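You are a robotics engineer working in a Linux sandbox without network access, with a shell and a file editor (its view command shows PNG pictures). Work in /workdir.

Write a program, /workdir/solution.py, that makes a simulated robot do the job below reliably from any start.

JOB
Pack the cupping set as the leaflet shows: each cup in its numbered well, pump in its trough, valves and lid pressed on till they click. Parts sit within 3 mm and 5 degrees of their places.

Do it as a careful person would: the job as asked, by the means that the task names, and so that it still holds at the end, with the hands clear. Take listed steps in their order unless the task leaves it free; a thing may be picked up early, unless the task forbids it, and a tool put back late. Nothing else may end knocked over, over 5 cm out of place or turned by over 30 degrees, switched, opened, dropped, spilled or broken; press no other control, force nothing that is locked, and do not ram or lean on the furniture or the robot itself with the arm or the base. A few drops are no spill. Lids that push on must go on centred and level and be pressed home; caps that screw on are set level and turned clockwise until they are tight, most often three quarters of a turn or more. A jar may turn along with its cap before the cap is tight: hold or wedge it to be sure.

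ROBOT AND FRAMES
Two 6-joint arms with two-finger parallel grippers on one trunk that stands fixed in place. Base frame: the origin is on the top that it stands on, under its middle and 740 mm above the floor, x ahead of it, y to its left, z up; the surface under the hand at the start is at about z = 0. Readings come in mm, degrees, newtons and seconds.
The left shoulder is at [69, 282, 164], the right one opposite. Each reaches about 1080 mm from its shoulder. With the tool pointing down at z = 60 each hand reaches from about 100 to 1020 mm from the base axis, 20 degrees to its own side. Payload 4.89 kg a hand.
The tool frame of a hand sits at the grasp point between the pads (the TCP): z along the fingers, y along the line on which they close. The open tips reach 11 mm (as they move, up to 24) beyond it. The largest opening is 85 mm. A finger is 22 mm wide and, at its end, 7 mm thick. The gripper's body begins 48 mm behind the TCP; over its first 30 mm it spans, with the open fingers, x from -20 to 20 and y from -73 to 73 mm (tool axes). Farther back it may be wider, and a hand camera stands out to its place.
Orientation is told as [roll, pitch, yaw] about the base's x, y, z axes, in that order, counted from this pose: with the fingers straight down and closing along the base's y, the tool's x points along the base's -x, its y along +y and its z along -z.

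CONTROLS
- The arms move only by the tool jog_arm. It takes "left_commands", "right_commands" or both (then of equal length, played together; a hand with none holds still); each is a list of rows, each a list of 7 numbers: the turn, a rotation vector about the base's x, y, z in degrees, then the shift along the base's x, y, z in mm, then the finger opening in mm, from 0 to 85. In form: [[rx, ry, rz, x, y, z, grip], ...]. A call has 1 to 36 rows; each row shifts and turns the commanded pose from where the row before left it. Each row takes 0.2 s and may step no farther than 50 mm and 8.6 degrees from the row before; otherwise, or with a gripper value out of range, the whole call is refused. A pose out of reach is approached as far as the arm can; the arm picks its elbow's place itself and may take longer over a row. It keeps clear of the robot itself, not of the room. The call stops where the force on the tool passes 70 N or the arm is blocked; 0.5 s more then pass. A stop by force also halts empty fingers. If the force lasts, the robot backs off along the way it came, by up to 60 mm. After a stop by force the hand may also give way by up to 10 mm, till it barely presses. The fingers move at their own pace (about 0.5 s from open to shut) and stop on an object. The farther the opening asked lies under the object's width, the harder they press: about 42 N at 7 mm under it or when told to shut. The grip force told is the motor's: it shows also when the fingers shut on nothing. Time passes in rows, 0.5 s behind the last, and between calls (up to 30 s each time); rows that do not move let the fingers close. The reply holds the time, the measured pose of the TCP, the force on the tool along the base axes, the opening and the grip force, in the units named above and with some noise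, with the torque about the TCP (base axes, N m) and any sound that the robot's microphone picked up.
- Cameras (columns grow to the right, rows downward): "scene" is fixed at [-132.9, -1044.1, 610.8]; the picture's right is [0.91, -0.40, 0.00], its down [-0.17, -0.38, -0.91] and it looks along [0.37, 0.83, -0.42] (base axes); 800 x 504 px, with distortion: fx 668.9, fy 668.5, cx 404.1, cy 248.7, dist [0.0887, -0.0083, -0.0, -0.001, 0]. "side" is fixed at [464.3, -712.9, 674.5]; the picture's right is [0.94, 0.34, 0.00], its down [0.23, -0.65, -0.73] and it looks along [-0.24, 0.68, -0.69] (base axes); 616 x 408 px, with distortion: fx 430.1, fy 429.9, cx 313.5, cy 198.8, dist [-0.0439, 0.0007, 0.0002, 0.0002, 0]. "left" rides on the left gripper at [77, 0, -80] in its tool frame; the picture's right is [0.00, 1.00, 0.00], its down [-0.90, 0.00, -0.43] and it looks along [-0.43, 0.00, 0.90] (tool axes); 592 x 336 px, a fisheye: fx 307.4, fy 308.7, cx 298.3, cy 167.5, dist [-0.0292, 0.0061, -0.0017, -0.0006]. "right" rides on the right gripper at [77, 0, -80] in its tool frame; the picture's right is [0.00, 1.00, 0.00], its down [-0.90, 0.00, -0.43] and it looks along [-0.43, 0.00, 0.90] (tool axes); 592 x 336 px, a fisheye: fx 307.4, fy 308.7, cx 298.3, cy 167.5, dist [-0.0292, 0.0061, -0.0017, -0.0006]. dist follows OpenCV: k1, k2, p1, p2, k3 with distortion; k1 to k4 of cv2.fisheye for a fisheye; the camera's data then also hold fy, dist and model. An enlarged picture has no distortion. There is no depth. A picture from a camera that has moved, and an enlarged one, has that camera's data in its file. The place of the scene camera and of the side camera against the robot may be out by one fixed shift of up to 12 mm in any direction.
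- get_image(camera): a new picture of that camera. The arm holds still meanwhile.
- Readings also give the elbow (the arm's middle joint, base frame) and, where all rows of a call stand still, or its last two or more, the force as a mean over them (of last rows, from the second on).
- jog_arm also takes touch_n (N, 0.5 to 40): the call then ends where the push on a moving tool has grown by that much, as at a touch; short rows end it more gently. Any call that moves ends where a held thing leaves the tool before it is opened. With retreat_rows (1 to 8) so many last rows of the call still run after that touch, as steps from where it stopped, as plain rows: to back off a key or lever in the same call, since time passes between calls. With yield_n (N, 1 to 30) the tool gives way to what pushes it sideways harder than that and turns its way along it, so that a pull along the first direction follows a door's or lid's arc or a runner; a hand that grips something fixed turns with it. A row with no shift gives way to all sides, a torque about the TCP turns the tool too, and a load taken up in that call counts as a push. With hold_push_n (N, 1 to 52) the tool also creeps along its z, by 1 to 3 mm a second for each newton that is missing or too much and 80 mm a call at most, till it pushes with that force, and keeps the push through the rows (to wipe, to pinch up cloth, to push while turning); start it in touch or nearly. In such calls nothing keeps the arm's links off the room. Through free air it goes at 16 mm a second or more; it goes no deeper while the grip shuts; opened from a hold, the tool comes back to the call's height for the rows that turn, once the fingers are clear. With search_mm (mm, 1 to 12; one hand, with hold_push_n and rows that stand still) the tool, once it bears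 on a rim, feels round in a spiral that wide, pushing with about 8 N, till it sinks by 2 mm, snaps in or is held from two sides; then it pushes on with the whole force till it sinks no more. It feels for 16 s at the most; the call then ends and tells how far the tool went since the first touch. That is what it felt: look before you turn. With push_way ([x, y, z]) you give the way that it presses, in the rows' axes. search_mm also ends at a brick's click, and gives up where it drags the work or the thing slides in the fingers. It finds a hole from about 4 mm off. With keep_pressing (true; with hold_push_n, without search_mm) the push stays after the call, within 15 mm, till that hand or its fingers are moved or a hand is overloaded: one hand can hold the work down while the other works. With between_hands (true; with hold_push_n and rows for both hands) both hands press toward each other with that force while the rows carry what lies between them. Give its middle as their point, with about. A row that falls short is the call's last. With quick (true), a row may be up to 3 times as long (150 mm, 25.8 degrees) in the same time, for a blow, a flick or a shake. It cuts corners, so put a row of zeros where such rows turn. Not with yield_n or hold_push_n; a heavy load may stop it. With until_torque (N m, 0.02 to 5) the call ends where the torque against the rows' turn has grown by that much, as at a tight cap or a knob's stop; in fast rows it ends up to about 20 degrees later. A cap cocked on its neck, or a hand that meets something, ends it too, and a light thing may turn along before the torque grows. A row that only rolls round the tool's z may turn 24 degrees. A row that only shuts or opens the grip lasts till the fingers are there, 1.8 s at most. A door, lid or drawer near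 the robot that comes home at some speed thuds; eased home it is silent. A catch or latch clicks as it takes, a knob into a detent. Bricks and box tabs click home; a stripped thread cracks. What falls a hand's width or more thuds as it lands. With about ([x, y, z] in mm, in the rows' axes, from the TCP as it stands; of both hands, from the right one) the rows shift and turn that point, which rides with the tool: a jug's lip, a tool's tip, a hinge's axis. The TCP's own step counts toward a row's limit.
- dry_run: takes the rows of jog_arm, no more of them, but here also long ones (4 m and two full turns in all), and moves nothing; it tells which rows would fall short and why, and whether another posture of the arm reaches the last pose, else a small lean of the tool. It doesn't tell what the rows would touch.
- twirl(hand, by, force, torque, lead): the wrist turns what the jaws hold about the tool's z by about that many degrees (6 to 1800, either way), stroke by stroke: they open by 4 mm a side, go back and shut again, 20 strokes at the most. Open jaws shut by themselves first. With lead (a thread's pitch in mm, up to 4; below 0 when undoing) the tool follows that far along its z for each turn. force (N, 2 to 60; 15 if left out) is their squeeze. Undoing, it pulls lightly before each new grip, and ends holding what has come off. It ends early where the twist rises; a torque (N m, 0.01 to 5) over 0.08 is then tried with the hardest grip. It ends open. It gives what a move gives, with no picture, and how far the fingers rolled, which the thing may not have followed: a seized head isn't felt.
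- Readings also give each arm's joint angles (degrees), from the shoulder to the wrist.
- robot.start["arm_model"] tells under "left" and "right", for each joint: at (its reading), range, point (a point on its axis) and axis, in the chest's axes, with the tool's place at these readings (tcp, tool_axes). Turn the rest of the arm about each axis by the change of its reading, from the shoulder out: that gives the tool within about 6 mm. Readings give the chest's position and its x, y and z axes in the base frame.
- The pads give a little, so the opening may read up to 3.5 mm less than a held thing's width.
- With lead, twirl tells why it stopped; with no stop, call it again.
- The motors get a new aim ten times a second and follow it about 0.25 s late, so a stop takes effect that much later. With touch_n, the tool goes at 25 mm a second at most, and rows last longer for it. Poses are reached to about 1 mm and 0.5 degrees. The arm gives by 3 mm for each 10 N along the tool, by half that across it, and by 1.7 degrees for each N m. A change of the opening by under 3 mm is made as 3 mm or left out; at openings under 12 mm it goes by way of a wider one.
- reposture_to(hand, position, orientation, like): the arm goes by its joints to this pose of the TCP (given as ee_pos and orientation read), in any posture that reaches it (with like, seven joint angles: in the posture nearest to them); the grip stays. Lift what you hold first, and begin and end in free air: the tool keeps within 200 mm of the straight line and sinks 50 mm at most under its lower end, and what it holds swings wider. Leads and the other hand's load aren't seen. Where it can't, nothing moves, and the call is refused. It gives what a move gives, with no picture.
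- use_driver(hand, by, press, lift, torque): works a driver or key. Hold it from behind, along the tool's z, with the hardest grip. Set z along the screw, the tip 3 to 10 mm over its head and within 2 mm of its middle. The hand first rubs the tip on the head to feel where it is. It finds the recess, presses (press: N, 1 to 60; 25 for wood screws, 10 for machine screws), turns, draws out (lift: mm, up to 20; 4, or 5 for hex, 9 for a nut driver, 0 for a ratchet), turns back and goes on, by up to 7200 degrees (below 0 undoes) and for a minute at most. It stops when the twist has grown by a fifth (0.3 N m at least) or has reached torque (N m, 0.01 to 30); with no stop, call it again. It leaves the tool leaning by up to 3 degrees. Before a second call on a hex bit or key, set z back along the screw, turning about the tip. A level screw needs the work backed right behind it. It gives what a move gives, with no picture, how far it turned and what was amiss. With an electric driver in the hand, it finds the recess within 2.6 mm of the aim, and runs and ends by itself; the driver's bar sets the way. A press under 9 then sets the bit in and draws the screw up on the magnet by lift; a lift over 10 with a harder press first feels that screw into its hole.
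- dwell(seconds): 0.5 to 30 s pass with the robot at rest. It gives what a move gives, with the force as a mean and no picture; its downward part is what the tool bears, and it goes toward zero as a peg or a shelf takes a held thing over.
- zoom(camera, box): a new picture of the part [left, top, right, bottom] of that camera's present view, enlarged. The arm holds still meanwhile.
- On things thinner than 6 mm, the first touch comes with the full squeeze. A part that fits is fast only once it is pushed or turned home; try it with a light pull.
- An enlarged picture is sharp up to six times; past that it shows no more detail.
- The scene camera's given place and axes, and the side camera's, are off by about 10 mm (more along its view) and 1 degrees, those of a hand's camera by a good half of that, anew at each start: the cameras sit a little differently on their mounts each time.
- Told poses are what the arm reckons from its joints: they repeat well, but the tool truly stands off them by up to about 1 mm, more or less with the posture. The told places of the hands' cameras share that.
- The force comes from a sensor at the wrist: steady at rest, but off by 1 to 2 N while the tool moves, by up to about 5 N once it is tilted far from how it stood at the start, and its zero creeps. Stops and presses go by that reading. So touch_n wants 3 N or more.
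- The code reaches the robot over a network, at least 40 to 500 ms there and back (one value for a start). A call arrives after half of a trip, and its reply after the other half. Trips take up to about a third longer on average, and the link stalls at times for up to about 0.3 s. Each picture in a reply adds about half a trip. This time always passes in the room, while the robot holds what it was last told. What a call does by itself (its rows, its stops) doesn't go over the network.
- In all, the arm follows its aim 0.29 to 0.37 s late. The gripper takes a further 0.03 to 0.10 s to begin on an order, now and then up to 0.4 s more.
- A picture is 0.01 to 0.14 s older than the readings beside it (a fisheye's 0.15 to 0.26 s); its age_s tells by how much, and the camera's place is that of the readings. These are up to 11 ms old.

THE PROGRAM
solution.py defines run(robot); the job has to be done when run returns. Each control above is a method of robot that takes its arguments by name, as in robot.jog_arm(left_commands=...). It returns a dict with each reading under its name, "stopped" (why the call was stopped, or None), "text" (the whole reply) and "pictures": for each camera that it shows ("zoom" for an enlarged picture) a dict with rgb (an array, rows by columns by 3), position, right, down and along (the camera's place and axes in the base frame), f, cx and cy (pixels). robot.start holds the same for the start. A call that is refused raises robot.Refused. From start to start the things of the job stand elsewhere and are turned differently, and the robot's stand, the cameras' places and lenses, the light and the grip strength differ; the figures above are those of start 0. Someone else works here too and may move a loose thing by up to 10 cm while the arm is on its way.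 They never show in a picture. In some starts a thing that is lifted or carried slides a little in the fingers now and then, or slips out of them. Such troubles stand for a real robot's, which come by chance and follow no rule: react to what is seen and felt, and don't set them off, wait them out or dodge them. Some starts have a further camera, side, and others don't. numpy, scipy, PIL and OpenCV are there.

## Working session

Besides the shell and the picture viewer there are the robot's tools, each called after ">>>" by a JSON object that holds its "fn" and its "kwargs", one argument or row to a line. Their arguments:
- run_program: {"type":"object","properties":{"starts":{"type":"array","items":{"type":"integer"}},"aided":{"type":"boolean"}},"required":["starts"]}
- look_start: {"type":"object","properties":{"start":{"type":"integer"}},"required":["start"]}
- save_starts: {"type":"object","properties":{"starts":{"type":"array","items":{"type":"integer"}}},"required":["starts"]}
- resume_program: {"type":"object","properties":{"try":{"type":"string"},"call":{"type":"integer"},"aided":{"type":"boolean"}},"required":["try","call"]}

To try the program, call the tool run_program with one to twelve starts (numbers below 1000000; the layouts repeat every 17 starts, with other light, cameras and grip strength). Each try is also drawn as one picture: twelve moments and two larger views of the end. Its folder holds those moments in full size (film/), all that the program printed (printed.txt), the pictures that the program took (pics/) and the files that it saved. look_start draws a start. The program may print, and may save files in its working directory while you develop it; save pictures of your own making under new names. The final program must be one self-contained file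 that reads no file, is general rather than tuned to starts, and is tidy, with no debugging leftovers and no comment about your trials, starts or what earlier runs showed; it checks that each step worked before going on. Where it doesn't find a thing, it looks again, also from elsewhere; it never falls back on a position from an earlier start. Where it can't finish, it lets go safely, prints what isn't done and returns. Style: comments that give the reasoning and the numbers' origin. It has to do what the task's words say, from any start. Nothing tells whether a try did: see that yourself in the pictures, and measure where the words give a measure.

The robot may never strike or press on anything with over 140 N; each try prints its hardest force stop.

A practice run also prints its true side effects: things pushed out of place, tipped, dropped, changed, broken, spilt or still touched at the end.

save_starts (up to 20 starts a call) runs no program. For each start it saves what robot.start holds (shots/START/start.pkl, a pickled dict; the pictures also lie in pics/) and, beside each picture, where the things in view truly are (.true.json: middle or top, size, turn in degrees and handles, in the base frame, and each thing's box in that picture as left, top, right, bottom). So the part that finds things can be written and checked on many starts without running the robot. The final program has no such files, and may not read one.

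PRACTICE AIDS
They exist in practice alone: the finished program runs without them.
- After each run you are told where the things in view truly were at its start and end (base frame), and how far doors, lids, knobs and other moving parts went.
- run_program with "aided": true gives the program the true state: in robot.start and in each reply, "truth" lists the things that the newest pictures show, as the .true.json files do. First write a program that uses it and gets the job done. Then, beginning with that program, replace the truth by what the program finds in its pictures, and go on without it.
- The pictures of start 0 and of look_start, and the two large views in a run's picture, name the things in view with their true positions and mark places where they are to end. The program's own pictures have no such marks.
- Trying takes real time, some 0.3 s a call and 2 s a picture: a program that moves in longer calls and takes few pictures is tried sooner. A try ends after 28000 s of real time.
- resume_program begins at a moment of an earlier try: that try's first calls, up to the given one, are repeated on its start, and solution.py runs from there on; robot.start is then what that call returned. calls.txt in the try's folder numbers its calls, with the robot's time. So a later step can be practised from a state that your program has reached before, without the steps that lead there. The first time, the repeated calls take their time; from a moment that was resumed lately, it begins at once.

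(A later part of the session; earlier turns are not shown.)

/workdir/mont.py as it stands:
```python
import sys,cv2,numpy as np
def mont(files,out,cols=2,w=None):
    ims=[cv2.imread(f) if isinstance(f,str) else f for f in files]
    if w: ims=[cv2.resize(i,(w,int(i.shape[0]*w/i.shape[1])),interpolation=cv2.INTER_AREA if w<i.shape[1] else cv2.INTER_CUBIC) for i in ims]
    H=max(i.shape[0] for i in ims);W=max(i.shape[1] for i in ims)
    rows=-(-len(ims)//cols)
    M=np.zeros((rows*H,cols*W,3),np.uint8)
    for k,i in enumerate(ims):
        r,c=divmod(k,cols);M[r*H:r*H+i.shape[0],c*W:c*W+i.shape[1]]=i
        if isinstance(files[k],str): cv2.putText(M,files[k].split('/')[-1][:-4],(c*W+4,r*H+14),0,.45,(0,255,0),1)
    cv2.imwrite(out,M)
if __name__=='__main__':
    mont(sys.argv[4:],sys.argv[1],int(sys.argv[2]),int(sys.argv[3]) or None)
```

```bash
cd /workdir; cat src/f_job.py; cat dev/tail.py; cat dev/h.py
```

```text
# ---------------------------------------------------------------- the job

class Unfinished(Exception):
    """The job cannot go on."""


# The leaflet's order, with each part's seat in the case's frame.
SEATS = ([Thing(cup, level((x, y, WELL_FLOOR))) for cup, (x, y, _) in zip(CUPS, WELLS)]
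         + [Thing(VALVE, level((x, y, WELL_FLOOR + VALVE_SEAT))) for x, y, _ in WELLS]
         + [Thing(PUMP, level(PUMP_SEAT)), Thing(LID, level((0, 0, INSERT_TOP)))])
CLEAR = 104.0  # a carried part's height: over the valves in the case, whose tops are at 84
TRIES = 6


def title(seat):
    if seat.part is VALVE:
        return f"valve {1 + [well[:2] for well in WELLS].index(tuple(seat.pose[:2, 3]))}"
    return seat.part.name


def resting_height(part):
    """Where a loose part's underside is expected, and give or take how much. The lid lies on rails."""
    return (10, 6) if part is LID else (TRAY_FLOOR, 2.5 if part is PUMP else 1.0)


class Packer:
    """The right arm packs the cups and valves, the left one the pump and the lid."""

    def __init__(self, robot):
        self.left, self.right = Arm(robot, "left"), Arm(robot, "right")
        self.arm = None   # the one at work
        self.case = None  # its pose, as that arm sees it
        self.packed = []  # the seats that are filled
        self.loose = []   # the things seen lying about

    def pack_all(self):
        self.park(self.right)
        for arm in (self.left, self.right):
            self.hand_over(arm)
            self.persist(self.calibrate_camera)
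        for seat in SEATS:
            self.hand_over(self.left if seat.part in (PUMP, LID) else self.right)
            self.persist(self.pack, seat)

    def persist(self, step, *arguments):
        for _ in range(TRIES):
            try:
                return step(*arguments)
            except Mishap as mishap:
                print(f"{mishap}; trying again")
                self.withdraw()
        raise Unfinished("a step failed again and again")

    def withdraw(self):
        """Takes the hand straight up, out from between the things."""
        self.arm.rise_to(220)

    def park(self, arm):
        arm.rise_to(240)
        arm.travel(frame((380, 560 * arm.side, 380), DOWN), grip=85)

    def hand_over(self, arm):
        if arm is not self.arm:
            if self.arm:
                self.park(self.arm)
            self.arm, self.loose = arm, []

    # ---- looking

    def contents(self):
        return [Thing(part, self.case @ pose) for part, pose in self.packed]

    def overlook(self, spot, height, yaw):
        """A picture of a spot on the table from an upright hand, turned as near to yaw as it can."""
        arm = self.arm
        ahead = 0.36 * (height + 80) - 77  # the free part of the picture is centred 20 degrees ahead
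        arm.rise_to(160)
        for change in (0, 45, -45, 90, -90, 135, -135, 180):
            pose = level((*spot, height), yaw + change) @ frame((-ahead, 0, 0), DOWN)
            if length(arm.outward(pose)) > arm.NEAREST + 15 and pose[0, 3] < 520 and arm.reaches(pose):
                arm.grip = arm.grip if arm.load else 85.0
                arm.move(pose)
                return arm.look().past(arm.carried())
        raise Mishap("a spot cannot be looked at")

    def find_case(self):
        last = [] if self.case is None else [self.case[:2, 3]]
        spots = last + [(310, 80), (310, -80), (310, 240), (310, -260), (310, 420)]
        for yaw in (-90, 90, 0):
            for spot in spots:
                view = self.overlook(spot, 330, yaw * self.arm.side)
                found = find_all(view, [CASE], 0, 0.5 if self.arm.mount.any() else 10, most=3)
                if found:
                    pose = found[0][1].pose
                    self.case = level((*pose[:2, 3], 0), heading(pose[:2, 0]))
                    return
        raise Unfinished("the case is nowhere to be seen")

    def calibrate_camera(self):
        """The cameras sit up to 10 mm off their told places, and the wells leave only 1 mm of play."""
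        arm = self.arm
        if self.case is None:
            self.find_case()
        views, poses = [], []
        first = heading(self.case[:2, 0]) + 90 * round((arm.twist(arm.aim)[0] - heading(self.case[:2, 0])) / 90)
        for quarter, height in ((0, 270), (0, 170), (1, 170), (2, 270), (2, 170), (3, 200)):
            view = self.overlook(self.case[:2, 3], height, first + 90 * quarter).past(self.contents())
            support, pose = home_in(view, CASE, self.case, slack=25, rise=10)
            if support < 0.6:
                self.find_case()
                raise Mishap("the case is not where it was")
            views.append(view)
            poses.append(pose)
        mount, case, support = calibrate(views, poses)
        if support < 0.6:
            self.find_case()
            raise Mishap("the views of the case do not agree")
        arm.mount, self.case = mount, case

    def see_case(self, view):
        """Brings the case's pose up to date; if it has been moved, finds it anew."""
        view = view.past(self.contents() + self.arm.carried())
        spread = [3, 3, 0.2, 0.03, 0.03, 1.5]
        support, pose = fit([view], CASE, self.case, spread)
        if support < 0.75:
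            guess = slide(view, CASE, self.case, 15)[1]
            rough = fit([view], CASE, guess, spread, reach=6)[1]
            support, pose = max((support, pose), fit([view], CASE, guess, spread, rough), key=lambda r: r[0])
        if support < 0.55:
            self.withdraw()
            self.find_case()
            raise Mishap("the case is not where it was")
        self.case = level((*pose[:2, 3], 0), heading(pose[:2, 0]))

    def see_loose(self, view):
        """Notes the loose things in a view, and forgets those that it should show and does not."""
        view = view.past([Thing(CASE, self.case)] + self.contents())
        for kinds in (CUPS, [VALVE]) if self.arm is self.right else ([PUMP], [LID]):
            seen = [thing for _, thing in find_all(view, kinds, *resting_height(kinds[0]))
                    if not self.in_case(thing)]
            self.loose = seen + [old for old in self.loose if old.part not in kinds or not (
                view.share_shown(old) > 0.9 or any(overlap(old, new) for new in seen))]

    def in_case(self, thing):
        return (np.abs(apply(inverse(self.case), middle_of(thing))[:2]) < LIP_INSIDE).all()

    def see_load(self, view):
        """Measures how the part sits in the fingers: it may slide and turn along the pads."""
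        part, held = self.arm.load
        expected, axes = view.tool @ held, view.tool[:3, :3]
        spread = [0.05, 0.2, 3, 0.2, 0.2, 0.2] if part is VALVE else [3, 0.2, 3, 0.2, 3, 0.2]
        support, pose = fit([view], part, expected, spread, axes=axes)
        if support < 0.6:
            guesses = [view.tool @ nudged(frame(), np.array([x, 0, z, 0, pitch, 0])) @ held
                       for x in (-4, 0, 4) for z in (-4, 0, 4, 8, 12) for pitch in (0, -8, 8, -16, 16)]
            for guess in sorted(guesses, key=lambda guess: -slide(view, part, guess, 0)[0])[:4]:
                support, pose = max((support, pose), fit([view], part, guess, spread, axes=axes),
                                    key=lambda result: result[0])
        if support < 0.35:
            raise Mishap(f"the {part.name} cannot be made out in the fingers")
        self.arm.load = Thing(part, inverse(view.tool) @ pose)

    # ---- picking

    def search(self, part):
        """Looks over the trays, and then around them and from other sides, until the part is seen."""
        side = self.arm.side
        spots = [(320, 300 * side), (320, 110 * side), (320, 500 * side)]
        for yaw in (-90 * side, 90 * side, 180, 0):
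            for spot in spots:
                self.see_loose(self.overlook(spot, 330, yaw))
                if any(thing.part is part for thing in self.loose):
                    return
        raise Unfinished(f"no {part.name} is to be seen")

    def choose_grip(self, thing, seat):
        """The grip, in the thing's frame, with the most room both where it lies and at its seat."""
        arm, (part, pose) = self.arm, thing
        handling, packed = HANDLING[part], [Thing(CASE, self.case)] + self.contents()
        around = packed + [other for other in self.loose if other is not thing]
        options = []
        for cost, grip in grips(part):
            turned = [spin @ grip for spin in symmetries(part)]
            cost += min(awkwardness(arm, self.case @ seat.pose @ g, handling.free, packed) for g in turned)
            if cost < np.inf:
                options += [(cost + awkwardness(arm, pose @ g, handling.wide, around), g) for g in turned]
        for cost, grip in sorted(options, key=lambda option: option[0])[:25]:
            if cost < np.inf and arm.reaches(self.above(pose @ grip), pose @ grip):
                return grip
        raise Mishap(f"there is no room to grip the {part.name}")

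    @staticmethod
    def above(tool):
        return shifted(tool, UP * 110)

    def pick(self, seat):
        arm, part = self.arm, seat.part
        handling = HANDLING[part]
        for _ in range(TRIES):
            if not any(thing.part is part for thing in self.loose):
                self.search(part)
            thing = min((thing for thing in self.loose if thing.part is part),
                        key=lambda thing: length(middle_of(thing) - self.case[:3, 3]))
            grip = self.choose_grip(thing, seat)
            arm.rise_to(140)
            arm.travel(self.above(thing.pose @ grip), handling.wide)
            # It, or a neighbour, may have been moved while the hand was on its way.
            view = arm.look(middle_of(thing))
            self.see_loose(view)
            near = [new for new in self.loose if new is not thing and new.part is part
                    and length(middle_of(new) - middle_of(thing)) < 8]
            if near:
                turns = [near[0].pose @ spin @ grip for spin in symmetries(part)]
                tool = min(turns, key=lambda tool: length(turn_vector(tool @ inverse(arm.aim))))
                others = [Thing(CASE, self.case)] + [other for other in self.loose if other is not near[0]]
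                if length(turn_vector(tool @ inverse(arm.aim))) < 10 and clearance(tool, handling.wide, others) > 0:
                    return self.grasp(near[0], tool, view)
            self.loose = [other for other in self.loose if other is not thing]
        raise Mishap(f"the {part.name} is never where it was last seen")

    def grasp(self, thing, tool, far_view):
        arm, (part, seen) = self.arm, thing
        self.loose = [other for other in self.loose if other is not thing]
        # A last look from just over its top: it must still be there, and two views tell its height.
        over = UP * (apply(seen, part.points)[:, 2].max() + 14 - apply(tool, UP * fingertip(part.width))[2])
        if arm.feel_to(shifted(tool, over)):
            raise Mishap(f"the fingers met something above the {part.name}")
        arm.jog(arm.still(2))
        view = arm.look(middle_of(thing), 2.5 * part.radius)
        spread = resting_spread(part, 3, resting_height(part)[1])
        if fit([view], part, seen, spread)[0] < BORNE_OUT:
            raise Mishap(f"the {part.name} is no longer under the fingers")
        pose = fit([far_view, view], part, seen, spread[:5] + [0.01 if part.width == 15 or part in CUPS else 2])[1]
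        tool = pose @ inverse(seen) @ tool
        arm.move(shifted(tool, over))
        if arm.feel_to(tool) and arm.pose[2, 3] > tool[2, 3] + 3:
            raise Mishap(f"the fingers met something on their way down to the {part.name}")
        arm.jog(arm.still(1))
        slant = turn_vector(inverse(arm.pose) @ tool)
        shift = (inverse(arm.pose) @ tool)[:3, 3]
        arm.set_grip(HANDLING[part].shut)
        if abs(arm.opening - part.width) > 3.5:
            arm.set_grip(HANDLING[part].wide)
            raise Mishap(f"the fingers did not close on the {part.name}")
        # The pads centre and square the part; along them it stays as it stood.
        arm.load = Thing(part, frame(shift * [1, 0, 1], turn(slant * [0, 1, 0])) @ inverse(tool) @ pose)
        self.picked_from = pose
        arm.rise_to(arm.aim[2, 3] + CLEAR + 15 - pose[2, 3])
        if part is LID and arm.aim[0, 3] > 380:  # it needs 153 mm to turn, which the leaflet does not leave
            arm.travel(shifted(arm.aim, [380 - arm.aim[0, 3], 0, 0]))

    # ---- placing

    def holding(self, pose, height=0.0):
        """The tool pose that puts the load at a pose, or that high above it."""
        return shifted(pose, UP * height) @ inverse(self.arm.load.pose)

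    def choose_turn(self, seat):
        """The seat's pose, turned about its z to where the hand has the most room."""
        arm, packed = self.arm, [Thing(CASE, self.case)] + self.contents()
        options = []
        for spin in symmetries(seat.part):
            tool = self.holding(self.case @ seat.pose @ spin, 2)
            options.append((awkwardness(arm, tool, HANDLING[seat.part].free, packed), seat.pose @ spin))
        for cost, pose in sorted(options, key=lambda option: option[0]):
            tool = self.holding(self.case @ pose)
            if cost < np.inf and arm.reaches(shifted(tool, UP * (CLEAR + 15 - pose[2, 3])), tool):
                return pose
        raise Mishap(f"there is no room to set the {seat.part.name} down")

    def see_nipple(self, view, seat):
        """A cup has play in its well, so a valve is aimed at the cup itself. Returns its offset."""
        cup, pose = next(thing for thing in self.packed if (thing.pose[:2, 3] == seat.pose[:2, 3]).all())
        view = view.past([Thing(CASE, self.case)] + self.arm.carried())
        support, seen = fit([view], cup, self.case @ pose, [1.5, 1.5, 0.1, 0.05, 0.05, 1])
        if support < 0.35:
            raise Mishap(f"{cup.name} cannot be made out in its well")
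        return (seen - self.case @ pose)[:3, 3] * [1, 1, 0]

    def insert(self, seat):
        """Lowers the load into its place. Returns the pose at which it went in."""
        arm, part = self.arm, seat.part
        handling, place = HANDLING[part], self.choose_turn(seat)
        arm.travel(self.holding(self.case @ place, CLEAR + 15 - place[2, 3]))
        view = arm.look()
        self.see_load(view)
        self.see_case(view)
        arm.move(self.holding(self.case @ place, CLEAR - place[2, 3]))
        # After a miss it is measured again; if it misses once more, the places around are tried.
        for x, y in ((0, 0), (0, 0), (1.5, 0), (-1.5, 0), (0, 1.5), (0, -1.5), (3, 0), (-3, 0)):
            if arm.feel_to(self.holding(self.case @ place, handling.hover)):
                raise Mishap(f"the {part.name} met something on its way down")
            arm.jog(arm.still(1))
            if part is VALVE:
                view = arm.look(apply(self.case @ place, UP * 15), 45)
                self.see_load(view)
                target = shifted(self.case @ place, self.see_nipple(view, seat))
            else:
                view = arm.look()
                self.see_load(view)
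                self.see_case(view)
                target = self.case @ place
            ahead = unit(arm.aim[:3, 0] * [1, 1, 0])
            aimed = shifted(target, x * ahead + y * np.cross(UP, ahead))
            arm.settle(self.holding(aimed, handling.depth + 6), arm.load.pose[:3, 3], 0.3 if part is LID else 0.7)
            arm.sounds = ""
            arm.feel_to(shifted(arm.aim, -UP * (handling.depth + 12)), step=3)
            if (arm.pose @ arm.load.pose - target)[2, 3] < 0.55 * handling.depth:
                return target
            arm.rise_to(arm.aim[2, 3] + 8)
        raise Mishap(f"the {part.name} does not go in")

    def let_go(self):
        arm = self.arm
        opening, arm.load = HANDLING[arm.load.part].free, None
        arm.set_grip(opening)

    def press_home(self, part, pose):
        """Presses on the middle of the top with shut fingertips. Catches take up to 45 N."""
        arm = self.arm
        top = apply(pose, UP * part.points[:, 2].max()) + UP * fingertip(0)
        yaw = arm.twist(arm.aim)[0] if part is VALVE else arm.twist(arm.aim)[0]
        tool = frame(top, tool_axes(yaw))
        arm.rise_to(top[2] + 18)
        arm.travel(shifted(tool, UP * 18), grip=0)
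        arm.jog(arm.still(2))
        if not arm.feel_to(shifted(tool, -UP * 6), step=3):
            raise Mishap(f"the {part.name} is not under the fingers")
        arm.press((22, 32, 42, 51))
        if not arm.clicked():
            raise Mishap(f"the {part.name} does not click")

    def sits(self, seat, view):
        """Whether the view shows the part within 3 mm and 5 degrees of its seat."""
        others = [thing for thing, packed in zip(self.contents(), self.packed) if packed is not seat]
        view = view.past([Thing(CASE, self.case)] + others if seat.part in CUPS else [])
        expected = self.case @ seat.pose
        support, pose = fit([view], seat.part, expected, [2, 2, 0.7, 1, 1, 2])
        slant = tilt(pose) if seat.part in CUPS + [VALVE] else length(turn_vector(pose @ inverse(expected)))
        return support > 0.35 and length((pose - expected)[:3, 3]) < 3 and slant < 5

    def pack(self, seat):
        arm, part = self.arm, seat.part
        if not arm.load:
            self.pick(seat)
        pose = self.insert(seat)
        self.let_go()
        if part in (VALVE, LID) and not arm.clicked():
            self.press_home(part, pose)
        arm.rise_to(arm.aim[2, 3] + 30)
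        arm.move(frame(arm.aim[:3, 3] * [1, 1, 0] + UP * (260 if part is LID else 165), arm.aim[:3, :3]))
        view = arm.look()
        self.packed.append(seat)
        try:
            self.see_case(view)
            if not self.sits(seat, view):
                raise Mishap(f"the {title(seat)} does not sit in its place")
        except Mishap:
            self.packed.pop()
            raise


def run(robot):
    packer = Packer(robot)
    try:
        packer.pack_all()
    except (Unfinished, Mishap, robot.Refused) as reason:
        missing = [title(seat) for seat in SEATS[len(packer.packed):]]
        print(f"Not finished ({reason}). Still to pack: {', '.join(missing)}.")
    else:
        packer.park(packer.arm)
        print("The cupping set is packed.")


# ======== development logging (not part of the final program)
import pickle, traceback, time as _time
np.set_printoptions(suppress=True, precision=1, linewidth=200)
LOG, NOW, EVENTS = [], {}, []
def note(*a):
    EVENTS.append('%6.1f ' % NOW.get('clock', 0) + ' '.join(str(x) for x in a))
_print = print
def print(*a):
    note('>>>', *a); _print('%.0f' % NOW.get('clock', 0), *a)
def sh(p): return np.r_[p[:3, 3], heading(p[:3, 0]), tilt(p)]
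class Spy:
    def __init__(s, robot): s.r = robot; s.start = robot.start; s.Refused = robot.Refused; s.n = 0
    def __getattr__(s, name):
        def call(**k):
            reply = getattr(s.r, name)(**k); s.n += 1
            NOW['clock'] = reply.get('clock', NOW.get('clock', 0)); NOW['reply'] = reply
            if name == 'dry_run':
                if 'every row' not in reply['text']: note('dry', reply['text'][:200].replace('\n', ' '))
            elif reply.get('heard') or (reply['stopped'] and 'as was asked' not in reply['stopped']): note('#%d' % s.n, name, reply['stopped'], reply.get('heard'))
            NOW['call'] = s.n
            return reply
        return call
def truth_of(part, near):
    key = {'cup 1': 'largest suction cup', 'cup 2': 'large suction cup', 'cup 3': 'middle suction cup', 'cup 4': 'small suction cup', 'cup 5': 'smallest suction cup',
           'valve': 'yellow valve', 'pump': 'hand suction pump', 'lid': 'cupping case lid', 'case': 'cupping case'}[part.name]
    T = [t for t in NOW.get('truth') or [] if t['name'] == key]
    return min(T, key=lambda t: length(np.array(t['centre']) - near)) if T else None
def vs(part, pose):
    m = apply(pose, part.middle); t = truth_of(part, m)
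    return '' if t is None else 'err %s yaw %.1f/%.0f tilt %.1f/%.0f' % (m - t['centre'], heading(pose[:2, 0]), t['yaw'], tilt(pose), t['tilt'])
_look = Arm.look
def look(self, *a, **k):
    v = _look(self, *a, **k); r = NOW['reply']; NOW['truth'] = r.get('truth')
    pic = dict(r['pictures']['zoom']); pic['rgb'] = None
    tag = [f.name for f in traceback.extract_stack()[:-1] if not f.name.startswith(('w_', 'call'))][-2:]
    P = NOW['packer']; 
    LOG.append(dict(tag='/'.join(tag), hand=self.name, mp=self.pose[:3, 3], open=self.opening, pic=pic, truth=r.get('truth'), mount=self.mount, call=NOW['call'], clock=NOW['clock'],
                    load=self.load and (self.load.part.name, self.load.pose), case=P.case, packed=len(P.packed), loose=[(t.part.name, t.pose) for t in P.loose]))
    note('pic', len(LOG) - 1, '#%d' % NOW['call'], LOG[-1]['tag'], sh(self.pose @ frame(axes=DOWN)))
    return v
Arm.look = look
_fit = fit
def fit(*a, **k):
    r = _fit(*a, **k); NOW['support'] = max(r[0], NOW.get('support', 0)); return r
def spy(cls, name, after):
    f = getattr(cls, name)
    def w_(self, *a, **k):
        NOW['support'] = 0; r = f(self, *a, **k); t = after(self, r, *a)
        if t is not None: note('  ', name, t)
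        return r
    setattr(cls, name, w_)
S = lambda: 's%.2f' % NOW['support']
spy(Packer, 'see_case', lambda s, r, *a: f'{S()} {sh(s.case)} {vs(CASE, s.case)}')
spy(Packer, 'see_load', lambda s, r, v: f'{S()} {s.arm.load.pose[:3, 3]} pitch {np.degrees(np.arctan2(s.arm.load.pose[0, 2], -s.arm.load.pose[2, 2])):.1f} {vs(s.arm.load.part, v.tool @ s.arm.load.pose)}')
spy(Packer, 'see_nipple', lambda s, r, *a: f'{S()} {r}')
spy(Packer, 'sits', lambda s, r, *a: f'{S()} {r}')
spy(Packer, 'see_loose', lambda s, r, *a: ' '.join('%s(%.0f,%.0f)' % (t.part.name[0] + t.part.name[4:5].strip('e'), *middle_of(t)[:2]) for t in s.loose))
spy(Packer, 'calibrate_camera', lambda s, r: f'{s.arm.mount.round(2).tolist()} {sh(s.case)} {vs(CASE, s.case)}')
spy(Packer, 'grasp', lambda s, r, t, *a: f'{t.part.name} open {s.arm.opening} {vs(t.part, s.picked_from)} held {s.arm.load.pose[:3, 3]}')
spy(Arm, 'settle', lambda s, r, g, p, l: f'{apply(s.pose, p) - apply(g, p)} {turn_vector(s.pose @ inverse(g))}')
spy(Arm, 'feel_to', lambda s, r, *a: r and f'touch z {(s.pose @ s.load.pose)[2, 3] if s.load else s.pose[2, 3] - fingertip(s.opening):.1f}' or None)
_init = Packer.__init__
def init(self, robot): _init(self, robot); NOW['packer'] = self
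Packer.__init__ = init
_run = run
def run(robot):
    try: _run(Spy(robot))
    except Exception: print(traceback.format_exc())
    finally:
        pickle.dump(LOG, open('log.pkl', 'wb')); open('events.txt', 'w').write('\n'.join(EVENTS) + '\n')
"""offline helpers"""
import sys,pickle,glob,time
sys.path.insert(0,'/workdir')
from mont import mont
for f in sorted(glob.glob('/workdir/src/[a-c]_*.py')): exec(compile(open(f).read(),f,'exec'))
np.set_printoptions(suppress=True,precision=2,linewidth=170)
M0={'right':np.array([0.03,-2.5,-7.83,-0.11,1.03,-0.51]),'left':np.array([2.71,8.43,-8.61,-0.05,0.33,-0.02])}
M0={k:np.r_[v[:3],CAMERA[:3,:3]@v[3:]] for k,v in M0.items()}
def old(r): return pickle.load(open(glob.glob('/workdir/runs/%s_*/log.pkl'%r)[0],'rb'))
def V(e,m=None): return View(e['pic'],e['mp'],e['open'],M0[e['hand']] if m is None else m)
COL={'white':(0,0,255),'hollow':(0,128,255),'plain':(255,0,255),'red':(0,255,0),'yellow':(255,0,0),'teal':(0,255,255),'glass':(0,200,0),'clear':(0,220,220)}
def draw(view,items,z=1,hand=False,label='',crop=None):
    im=cv2.resize(view.rgb[:,:,::-1].copy(),None,fx=z,fy=z,interpolation=cv2.INTER_CUBIC)
    P=lambda u:tuple(int(round(x)) for x in ((u+.5)*z-.5)*16)
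    for part,pose in items:
        for pts,n,t in part.edges(view,pose):
            for u in view.project(apply(pose,pts)): cv2.circle(im,P(u),14,COL[t],-1,cv2.LINE_AA,4)
    if hand:
        for _,s in view.blockers[:6]:
            u=view.project(apply(view.tool,s.points)); h=cv2.convexHull(np.clip(u*z,-3e3,3e3).astype('i')); cv2.polylines(im,[h],True,(0,0,255),1)
    if crop:
        part,pose=items[0]; m=apply(pose,part.middle); u=view.project(m)*z; r=crop*view.scale(m)*z
        im=cv2.getRectSubPix(im,(int(2*r),int(2*r)),tuple(map(float,u))); im=cv2.resize(im,(592,592),interpolation=cv2.INTER_CUBIC)
    cv2.putText(im,label,(4,20),0,.6,(0,255,0),2)
    return im
def show(p): return np.r_[p[:3,3],heading(p[:3,0]),tilt(p)]
FLAT=[5,5,.01,.01,.01,3]
for f in sorted(glob.glob('/workdir/src/[d-f]_*.py')): exec(compile(open(f).read(),f,'exec'))
PARTS={p.name:p for p in CUPS+[VALVE,PUMP,LID,CASE]}
TRUE={'cup 1': 'largest suction cup', 'cup 2': 'large suction cup', 'cup 3': 'middle suction cup', 'cup 4': 'small suction cup', 'cup 5': 'smallest suction cup','valve': 'yellow valve', 'pump': 'hand suction pump', 'lid': 'cupping case lid', 'case': 'cupping case'}
class E(dict):
    __getattr__=dict.get
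    def view(s,mount=None):
        p=dict(s['pic']); p['rgb']=cv2.imread(s.file)[:,:,::-1].copy()
        return View(p,s.mp,s.open,s.mount if mount is None else mount)
    def contents(s): return [Thing(p,s.case@q) for p,q in SEATS[:s.packed]]
    def true(s,part,near=None):
        T=[t for t in s.truth or [] if t['name']==TRUE[part.name]]
        return min(T,key=lambda t:0 if near is None else length(np.array(t['centre'])-near)) if T else None
def new(r):
    d=glob.glob('/workdir/runs/%s_*'%r)[0]; L=[E(e) for e in pickle.load(open(d+'/log.pkl','rb'))]
    F=sorted(glob.glob(d+'/pics/*_zoom.png'),key=lambda f:int(f.split('/')[-1].split('_')[0]))
    for e,f in zip(L,F[len(F)-len(L):]): e['file']=f
    return L
```

```bash
cd /workdir; ls runs | tail -8; grep -v ' pic ' runs/017_start1*/events.txt | cut -c1-170 | head -130
```

```text
010_start0
011_start0
012_start0
013_start0
015_start0
016_start0
017_start1
017_start2
  33.2    calibrate_camera [4.86, 0.51, 1.03, 0.01, 0.15, -0.09] [258.   97.5   0.  -30.3   0. ] err [ 0.  -0.5  0. ] yaw -30.3/-30 tilt 0.0/0
  68.8    calibrate_camera [1.82, 4.33, 10.38, -0.13, 0.13, 0.09] [257.9  97.3   0.  -30.7   0. ] err [-0.1 -0.7 -0. ] yaw -30.7/-30 tilt 0.0/0
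  77.3    see_loose v(212,-248) v(223,-203) v(245,-114) v(201,-293) v(234,-159) v(205,-466) c2(417,-169) c3(305,-270) c1(379,-325)
  81.6    see_loose v(212,-248) v(223,-203) v(245,-114) v(234,-158) v(332,-176) c4(403,-247) c5(334,-174) c2(417,-168) c3(306,-270) c1(380,-324) v(201,-293) v(205,-466)
  97.6    grasp cup 1 open 57.7 err [-0.2 -0.6  0.4] yaw -0.1/-103 tilt 0.2/0 held [ 0.3  0.  51.2]
 101.6    see_load s0.85 [ 0.3  0.3 51.1] pitch 0.2 err [ 0.1 -0.1  0.5] yaw -0.6/-104 tilt 0.8/0
 101.6    see_case s0.98 [257.3  96.8   0.  -30.7   0. ] err [-0.7 -1.2  0. ] yaw -30.7/-30 tilt 0.0/0
 107.9    see_load s0.73 [ 0.4  0.3 50.8] pitch 0.5 err [ 0.4 -0.8  1.5] yaw -0.6/-104 tilt 1.5/0
 107.9    see_case s0.99 [257.5  96.7   0.  -30.7   0. ] err [-0.5 -1.3  0. ] yaw -30.7/-30 tilt 0.0/0
 110.4    settle [-0.1 -0.1 -0.2] [-0.  0.  0.]
 113.3    feel_to touch z 7.1
 118.5    see_case s0.99 [257.6  96.7   0.  -30.7   0. ] err [-0.4 -1.3 -0. ] yaw -30.7/-30 tilt 0.0/0
 118.5    sits s0.80 True
 122.9    see_loose v(222,-204) c2(416,-168) c5(333,-173) c4(403,-247) v(212,-248) v(245,-114) v(234,-158) c3(306,-270) v(201,-293) v(205,-466)
 138.5    grasp cup 2 open 52.1 err [ 0.4 -0.5  1.4] yaw -2.4/-103 tilt 0.1/0 held [ 0.5 -0.  51.7]
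 141.7    see_load s0.79 [ 0.2  0.1 52.3] pitch 0.7 err [ 0.3 -0.7  1. ] yaw -0.8/-102 tilt 1.0/0
 141.7    see_case s0.97 [257.8  97.1   0.  -30.7   0. ] err [-0.2 -0.9 -0. ] yaw -30.7/-30 tilt 0.0/0
 148.0    see_load s0.79 [ 0.1  0.1 52.5] pitch 0.5 err [ 0.3 -0.3  0.7] yaw -0.8/-102 tilt 0.9/0
 148.0    see_case s0.98 [257.6  97.3   0.  -30.7   0. ] err [-0.4 -0.7 -0. ] yaw -30.7/-30 tilt 0.0/0
 150.6    settle [-0.3 -0.1 -0.5] [ 0.2 -0.1  0.2]
 153.5    feel_to touch z 6.5
 158.7    see_case s1.00 [257.7  97.2   0.  -30.7   0. ] err [-0.3 -0.8  0. ] yaw -30.7/-30 tilt 0.0/0
 158.7    sits s0.90 True
 163.1    see_loose v(212,-249) v(222,-204) v(233,-159) v(244,-115) v(201,-293) c5(333,-174) c4(403,-248) c3(305,-270) v(205,-466)
 178.7    grasp cup 3 open 45.9 err [ 0.1 -0.4  0.6] yaw -2.3/-103 tilt 0.2/0 held [ 0.7  0.  53.7]
 182.2    see_load s0.75 [ 0.2  0.4 53.4] pitch 0.7 err [ 0.5 -0.4  0.5] yaw 59.1/-42 tilt 0.0/0
 182.2    see_case s0.94 [258.3  97.5   0.  -30.8   0. ] err [ 0.3 -0.5  0. ] yaw -30.8/-30 tilt 0.0/0
 188.5    see_load s0.72 [ 0.2  0.5 53. ] pitch 1.0 err [ 1.  -0.3  0.8] yaw 59.1/-42 tilt 0.0/0
 188.5    see_case s0.94 [258.4  97.4   0.  -30.7   0. ] err [ 0.4 -0.6  0. ] yaw -30.7/-30 tilt 0.0/0
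 193.6    settle [0.1 0.1 0.6] [0.1 0.1 0.2]
 196.6    feel_to touch z 7.4
 201.7    see_case s0.96 [258.2  97.7   0.  -30.7   0. ] err [ 0.2 -0.3  0. ] yaw -30.7/-30 tilt 0.0/0
 201.7    sits s0.81 True
 206.1    see_loose v(201,-294) v(212,-249) v(223,-204) v(233,-159) c4(403,-247) v(244,-115) c5(333,-174) v(205,-466)
 221.3    grasp cup 4 open 38.8 err [0.2 0.1 0.3] yaw 0.4/-103 tilt 0.1/0 held [ 0.1  0.  54.1]
 224.6    see_load s0.66 [ 0.1  0.2 53.4] pitch 0.5 err [ 0.2 -1.   0.5] yaw -30.8/-135 tilt 1.3/0
 224.6    see_case s0.90 [257.9  97.8   0.  -30.7   0. ] err [-0.1 -0.2  0. ] yaw -30.7/-30 tilt 0.0/0
 231.2    see_load s0.77 [ 0.1  0.3 53.5] pitch 0.5 err [ 0.9 -0.9  0.8] yaw -30.8/-135 tilt 1.2/1
 231.2    see_case s0.98 [258.3  97.8   0.  -30.7   0. ] err [ 0.3 -0.2 -0. ] yaw -30.7/-30 tilt 0.0/0
 233.8    settle [-0.3  0.1  0. ] [ 0.2 -0.2  0. ]
 236.7    feel_to touch z 6.6
 241.9    see_case s0.94 [258.1  97.8   0.  -30.8   0. ] err [ 0.1 -0.2 -0. ] yaw -30.8/-30 tilt 0.0/0
 241.9    sits s0.79 True
 245.7    see_loose v(222,-204) v(233,-159) v(211,-249) v(243,-115) c5(333,-174) v(201,-294) v(205,-466)
 261.9    grasp cup 5 open 32.5 err [-0.2 -0.   0.5] yaw -1.0/-103 tilt 0.3/0 held [ 0.3  0.  55.2]
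 264.7    see_load s0.72 [ 0.2  0.3 54.4] pitch 0.7 err [ 0.5 -0.3  0.8] yaw -0.7/-103 tilt 1.7/1
 264.7    see_case s0.97 [258.5  97.5   0.  -30.7   0. ] err [ 0.5 -0.5  0. ] yaw -30.7/-30 tilt 0.0/0
 271.0    see_load s0.74 [ 0.5  0.4 54.2] pitch 0.7 err [ 0.4 -1.2  1.3] yaw -0.7/-103 tilt 1.4/1
 271.0    see_case s0.89 [258.6  97.7   0.  -30.7   0. ] err [ 0.6 -0.3  0. ] yaw -30.7/-30 tilt 0.0/0
 273.6    settle [-0.3  0.1  0.2] [0.2 0.  0.2]
 276.5    feel_to touch z 7.2
 281.8    see_case s0.94 [258.5  97.6   0.  -30.6   0. ] err [ 0.5 -0.4  0. ] yaw -30.6/-30 tilt 0.0/0
 281.8    sits s0.74 True
 285.4    see_loose v(244,-115) v(233,-160) v(222,-205) v(211,-249) v(201,-294) v(205,-466)
 300.4    grasp valve open 14.9 err [-0.5 -0.3  0.5] yaw 0.1/77 tilt 0.2/0 held [ 0.2  0.  27.8]
 303.5    see_load s0.63 [ 0.2  0.3 28.2] pitch 0.1 err [-0.3  0.2  0.5] yaw -0.7/76 tilt 1.0/0
 303.5    see_case s1.00 [257.4  96.8   0.  -30.7   0. ] err [-0.6 -1.2  0. ] yaw -30.7/-30 tilt 0.0/0
 307.5    see_load s0.61 [ 0.2  0.4 28.2] pitch -0.0 err [-0.2 -0.1  0. ] yaw -0.7/76 tilt 1.3/0
 307.5    see_nipple s0.78 [-0.5  0.4  0. ]
 310.4    settle [-0.2  0.1  0.4] [-0.1  0.   0.1]
 312.5    feel_to touch z 63.5
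 321.6    feel_to touch z 85.0
 324.0 #207 jog_arm None snap
 328.8    see_case s0.99 [257.5  96.6   0.  -30.7   0. ] err [-0.5 -1.4  0. ] yaw -30.7/-30 tilt 0.0/0
 328.8    sits s1.00 True
 333.1    see_loose v(222,-205) v(233,-160) v(212,-250) v(201,-294) v(205,-466)
 348.0    grasp valve open 14.9 err [ 0.  -0.2  0.3] yaw 0.4/77 tilt 0.2/0 held [ 0.1  0.  27.7]
 351.0    see_load s0.54 [-3.8  0.1 32.2] pitch 7.7 err [-2.1  1.3 -5. ] yaw -0.5/76 tilt 8.2/0
 351.0    see_case s1.00 [257.7  97.    0.  -30.7   0. ] err [-0.3 -1.  -0. ] yaw -30.7/-30 tilt 0.0/0
 355.1    see_load s0.54 [-3.2  0.3 32. ] pitch -0.3 err [-2.7  1.  -4.9] yaw -0.5/76 tilt 7.9/8
 355.1    see_nipple s0.82 [-0.8  0.7  0. ]
 358.2    settle [-0.3  0.2  0. ] [ 0.2  0.3 -0. ]
 360.2    feel_to touch z 65.2
 369.1    feel_to touch z 85.0
 371.6 #240 jog_arm None snap
 376.4    see_case s0.99 [257.5  97.2   0.  -30.7   0. ] err [-0.5 -0.8  0. ] yaw -30.7/-30 tilt 0.0/0
 376.4    sits s1.00 True
 380.5    see_loose v(222,-205) v(211,-250) v(201,-294) v(205,-466)
 395.4    grasp valve open 14.9 err [-0.5 -0.7 -0.1] yaw 0.9/77 tilt 0.3/0 held [ 0.8 -0.  27.4]
 398.7    see_load s0.59 [ 0.8  0.4 27.4] pitch -0.1 err [-0.7 -0.  -0.3] yaw -0.7/75 tilt 0.9/1
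 398.7    see_case s0.98 [258.1  97.5   0.  -30.7   0. ] err [ 0.1 -0.5  0. ] yaw -30.7/-30 tilt 0.0/0
 402.8    see_load s0.58 [ 1.   0.3 26.5] pitch 8.0 err [ 1.3 -1.5  0.8] yaw -0.4/75 tilt 8.4/1
 402.8    see_nipple s0.72 [-0.6 -0.3  0. ]
 405.9    settle [-0.   0.1 -0.4] [ 0.1  0.2 -0. ]
 407.9    feel_to touch z 63.8
 416.9    feel_to touch z 84.8
 419.3 #273 jog_arm None snap
 424.3    see_case s0.99 [258.   97.4   0.  -30.6   0. ] err [-0.  -0.6 -0. ] yaw -30.6/-30 tilt 0.0/0
 424.3    sits s1.00 True
 429.4    see_loose v(212,-249) v(202,-294) v(205,-466)
 444.2    grasp valve open 14.9 err [-0.1 -0.3  0.4] yaw 0.6/77 tilt 0.2/0 held [-1.4  0.  28.8]
 447.4    see_load s0.62 [-1.4  0.2 28.8] pitch 9.7 err [-0.7 -0.4  0.3] yaw -1.1/75 tilt 0.0/0
 447.4    see_case s0.88 [258.4  97.9   0.  -30.7   0. ] err [ 0.4 -0.1  0. ] yaw -30.7/-30 tilt 0.0/0
 451.4    see_load s0.62 [-1.4  0.3 28.6] pitch 9.6 err [-0.4 -0.1  0. ] yaw -1.1/75 tilt 0.0/0
 451.4    see_nipple s0.77 [-0.3  0.9  0. ]
 454.3    settle [-0.1 -0.   0.1] [0.1 0.1 0. ]
 456.3    feel_to touch z 63.5
 465.8    feel_to touch z 84.9
 468.3 #306 jog_arm None snap
 473.1    see_case s0.87 [258.2  98.    0.  -30.7   0. ] err [ 0.2 -0.  -0. ] yaw -30.7/-30 tilt 0.0/0
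 473.1    sits s1.00 True
 477.4    see_loose v(202,-294)
 492.3    grasp valve open 14.9 err [-0.4  0.   0.5] yaw 0.8/77 tilt 0.2/0 held [-2.4  0.  30.1]
 495.6    see_load s0.72 [-2.4  0.2 30.3] pitch 20.1 err [ 0.4 -0.5  0.7] yaw -0.6/76 tilt 0.9/0
 495.6    see_case s0.90 [258.6  97.9   0.  -30.7   0. ] err [ 0.6 -0.1  0. ] yaw -30.7/-30 tilt 0.0/0
 499.5    see_load s0.78 [-2.4  0.3 30.2] pitch 20.1 err [-0.1 -0.5  0.3] yaw -0.6/76 tilt 1.6/0
 499.5    see_nipple s0.85 [-1.   0.8  0. ]
 502.5    settle [ 0.1 -0.3  0.3] [-0.3  0.2 -0. ]
 504.5    feel_to touch z 63.6
 513.8    feel_to touch z 85.0
 518.8 #340 jog_arm None snap
 523.6    see_case s0.95 [258.5  97.8   0.  -30.7   0. ] err [ 0.5 -0.2  0. ] yaw -30.7/-30 tilt 0.0/0
 523.6    sits s1.00 True
 534.8    see_loose l(421,398) p(183,370)
 534.8 >>> there is no room to grip the pump; trying again
 534.8 >>> there is no room to grip the pump; trying again
 534.8 >>> there is no room to grip the pump; trying again
 534.8 >>> there is no room to grip the pump; trying again
 534.8 >>> there is no room to grip the pump; trying again
 534.8 >>> there is no room to grip the pump; trying again
 534.8 >>> Not finished (a step failed again and again). Still to pack: pump, lid.
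```

```bash
cd /workdir; grep -E 'see_load|>>>|grasp|#[0-9]+ jog' runs/017_start2*/events.txt | cut -c1-170 | head -80; ls shots; cat shots/1/pics/*left*.true.json | head -60
```

```text
  88.8 pic 15 #54 pick/grasp [ 412.3 -243.1  103.8  134.2    0.3]
  98.5    grasp cup 1 open 57.4 err [ 0.8 -0.2  2. ] yaw -0.6/-92 tilt 0.0/0 held [-0.1  0.  51.4]
 102.3    see_load s0.76 [-0.6  0.1 52.2] pitch 0.8 err [-0.3 -0.6  1.2] yaw -7.7/-99 tilt 0.1/0
 108.7    see_load s0.81 [-0.4  0.2 52.1] pitch 0.7 err [ 0.5 -0.2  1.1] yaw -7.8/-99 tilt 1.0/0
 129.8 pic 20 #80 pick/grasp [418.6 -83.6 103.7 120.2   0.1]
 139.7    grasp cup 2 open 50.5 err [ 0.5 -0.4  1. ] yaw 0.0/-92 tilt 0.2/0 held [ 0.2 -0.  52.1]
 142.9    see_load s0.72 [-0.2 -0.  51.7] pitch 0.6 err [ 0.1 -0.5  1.4] yaw 22.0/-71 tilt 0.6/0
 149.3    see_load s0.81 [-0.2  0.  51.7] pitch 0.8 err [ 0.2 -1.   2. ] yaw 22.0/-71 tilt 1.0/0
 178.5 pic 25 #109 pick/grasp [ 329.3 -204.8  104.1  135.3    0.1]
 188.3    grasp cup 3 open 45.6 err [-0.   0.3  0.4] yaw 0.2/-92 tilt 0.2/0 held [ 0.2 -0.  53. ]
 192.0    see_load s0.74 [ 0.3  0.  51.8] pitch 0.7 err [ 0.5 -0.1  1.8] yaw 22.1/-70 tilt 0.0/0
 198.4    see_load s0.78 [ 0.3  0.1 51.9] pitch 0.6 err [ 0.7 -0.9  1.8] yaw 22.0/-70 tilt 0.0/1
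 219.7 pic 30 #135 pick/grasp [ 420.8 -162.7  105.6  164.7    0.2]
 229.4    grasp cup 4 open 38.8 err [0.5 0.1 0.1] yaw -0.3/-92 tilt 0.2/0 held [-0.1  0.  54.1]
 233.1    see_load s0.76 [-0.1  0.  53.2] pitch 0.8 err [0.8 0.1 0.7] yaw 37.4/-54 tilt 0.9/1
 239.5    see_load s0.73 [-0.3  0.1 53.8] pitch 0.5 err [ 0.5 -0.4  0.5] yaw 37.3/-54 tilt 1.1/0
 261.0 pic 35 #162 pick/grasp [ 337.  -105.6  106.5 -165.9    0.2]
 270.9    grasp cup 5 open 32.3 err [ 0.5 -0.1  0.2] yaw -1.0/-92 tilt 0.3/0 held [ 0.3  0.  54.9]
 273.9    see_load s0.73 [ 0.1  0.1 54. ] pitch 1.1 err [0.7 0.2 0.8] yaw 7.0/-85 tilt 1.5/0
 280.4    see_load s0.72 [-0.1  0.2 54.5] pitch 0.8 err [ 0.  -0.8  0.3] yaw 7.0/-85 tilt 1.2/0
 302.3 pic 40 #188 pick/grasp [ 238.5  -64.1   64.8 -164.9    0.2]
 311.4    grasp valve open 14.8 err [-0.1 -0.3  0.4] yaw 0.2/88 tilt 0.2/0 held [-0.3  0.  27.9]
 314.2    see_load s0.58 [-0.2  0.1 27.1] pitch 8.0 err [1.4 0.6 1.2] yaw 6.7/94 tilt 8.1/0
 318.6    see_load s0.55 [-0.1  0.1 27.1] pitch 7.9 err [1.2 0.5 1.4] yaw 7.2/95 tilt 0.3/8
 335.6 #210 jog_arm None snap
 350.9 pic 45 #221 pick/grasp [ 237.2 -110.4   65.  -166.     0.2]
 360.0    grasp valve open 14.8 err [ 0.1 -0.2  0.2] yaw -0.6/88 tilt 0.2/0 held [-0.1  0.  28.3]
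 363.2    see_load s0.64 [-0.1  0.1 28.8] pitch -0.2 err [-0.4 -0.1 -0.7] yaw -8.3/80 tilt 0.0/0
 367.3    see_load s0.68 [-0.1  0.1 28.7] pitch -0.4 err [-0.2  0.1 -0.5] yaw -8.3/80 tilt 0.2/0
 384.4 #243 jog_arm None snap
 399.9 pic 50 #254 pick/grasp [ 235.9 -156.2   64.7 -165.6    0.2]
 409.3    grasp valve open 14.8 err [ 0.6 -0.4  0.2] yaw -0.5/88 tilt 0.3/0 held [ 0.2 -0.  28.2]
 412.7    see_load s0.62 [ 0.2  0.2 27.7] pitch -0.0 err [0.8 0.1 0.5] yaw -8.3/80 tilt 1.2/0
 417.0    see_load s0.56 [ 0.2  0.1 27.5] pitch -0.1 err [-0.2 -0.9  0.4] yaw -8.3/80 tilt 1.2/0
 433.8 #276 jog_arm None snap
 449.4 pic 55 #287 pick/grasp [ 234.  -201.8   64.6  180.     0.4]
 458.5    grasp valve open 14.8 err [-0.2 -0.1 -0.1] yaw -0.1/88 tilt 0.2/0 held [ 0.  -0.  28.5]
 462.4    see_load s0.62 [ 0.   0.1 28.1] pitch -0.1 err [-0.   0.3  0. ] yaw 7.0/95 tilt 0.0/0
 466.5    see_load s0.65 [ 0.1  0.1 28. ] pitch -0.2 err [0.1 0.4 0.6] yaw 7.0/95 tilt 0.5/0
 485.8 #310 jog_arm None snap
 501.8 pic 60 #321 pick/grasp [ 236.6 -247.8   64.3  179.8   10.1]
 510.9    grasp valve open 14.8 err [0.3 0.2 0.3] yaw -0.1/88 tilt 0.3/0 held [ 1.1  0.  29.1]
 514.7    see_load s0.57 [ 1.1  0.1 28.7] pitch -10.3 err [-0.1 -0.   0.2] yaw 7.4/95 tilt 0.4/1
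 519.0    see_load s0.60 [ 1.1  0.1 28.7] pitch -10.4 err [-0.3 -0.3  0.4] yaw 7.4/95 tilt 0.4/1
 538.2 #344 jog_arm None snap
 556.7 >>> there is no room to grip the pump; trying again
 556.7 >>> there is no room to grip the pump; trying again
 556.7 >>> there is no room to grip the pump; trying again
 556.7 >>> there is no room to grip the pump; trying again
 556.7 >>> there is no room to grip the pump; trying again
 556.7 >>> there is no room to grip the pump; trying again
 556.7 >>> Not finished (a step failed again and again). Still to pack: pump, lid.
0
1
10
101
11
12
13
14
15
16
2
202
3
303
4
404
5
5005
6
60006
7
8
9
{"time_s": 0.0, "things": [{"name": "cupping case", "centre": [258.0, 98.0, 17.0], "size": [260.0, 160.0, 34.0], "yaw": -30.0, "tilt": 0, "foot_top_z": [0.0, 34.0], "box": [-25, -141, 129, 52]}, {"name": "largest suction cup", "centre": [380.0, -323.0, 36.0], "size": [58.0, 56.0, 64.0], "yaw": -103.0, "tilt": 0, "foot_top_z": [4.0, 68.0]}, {"name": "large suction cup", "centre": [416.0, -168.0, 36.0], "size": [52.0, 50.0, 64.0], "yaw": -103.0, "tilt": 0, "foot_top_z": [4.0, 68.0], "box": [-30, 49, -21, 73]}, {"name": "middle suction cup", "centre": [305.0, -270.0, 36.0], "size": [46.0, 44.0, 64.0], "yaw": -103.0, "tilt": 0, "foot_top_z": [4.0, 68.0]}, {"name": "small suction cup", "centre": [403.0, -247.0, 36.0], "size": [40.0, 38.0, 64.0], "yaw": -103.0, "tilt": 0, "foot_top_z": [4.0, 68.0]}, {"name": "smallest suction cup", "centre": [333.0, -174.0, 36.0], "size": [34.0, 32.0, 64.0], "yaw": -103.0, "tilt": 0, "foot_top_z": [4.0, 68.0]}, {"name": "hand suction pump", "centre": [184.0, 371.0, 14.0], "size": [164.0, 56.0, 28.0], "yaw": -87.0, "tilt": 0, "foot_top_z": [0.0, 28.0], "box": [295, -171, 309, -167]}, {"name": "yellow valve", "centre": [244.0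, -115.0, 15.0], "size": [15.0, 15.0, 22.0], "yaw": 77.0, "tilt": 0, "foot_top_z": [4.0, 26.0]}, {"name": "yellow valve", "centre": [233.0, -160.0, 15.0], "size": [15.0, 15.0, 22.0], "yaw": 77.0, "tilt": 0, "foot_top_z": [4.0, 26.0]}, {"name": "yellow valve", "centre": [223.0, -204.0, 15.0], "size": [15.0, 15.0, 22.0], "yaw": 77.0, "tilt": 0, "foot_top_z": [4.0, 26.0]}, {"name": "yellow valve", "centre": [212.0, -249.0, 15.0], "size": [15.0, 15.0, 22.0], "yaw": 77.0, "tilt": 0, "foot_top_z": [4.0, 26.0]}, {"name": "yellow valve", "centre": [202.0, -294.0, 15.0], "size": [15.0, 15.0, 22.0], "yaw": 77.0, "tilt": 0, "foot_top_z": [4.0, 26.0]}, {"name": "cupping case lid", "centre": [421.0, 398.0, 62.0], "size": [260.0, 160.0, 95.0], "yaw": -91.0, "tilt": 0, "foot_top_z": [14.0, 109.0], "box": [75, -104, 428, 80]}, {"name": "black pump tray", "centre": [366.0, 399.0, 7.0], "size": [270.0, 300.0, 14.0], "yaw": -91.0, "tilt": 0, "foot_top_z": [0.0, 14.0], "box": [77, -161, 434, 86]}, {"name": "cupping set leaflet", "centre": [634.0, 98.0, 133.0], "size": [420.0, 193.0, 265.0], "yaw": -90.0, "tilt": 0, "foot_top_z": [0.0, 265.0], "box": [-37, 86, 223, 400]}, {"name": "black cupping tray", "centre": [306.0, -224.0, 6.0], "size": [270.0, 300.0, 12.0], "yaw": -103.0, "tilt": 0, "foot_top_z": [0.0, 12.0], "box": [-34, 1, 5, 94]}]}
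```

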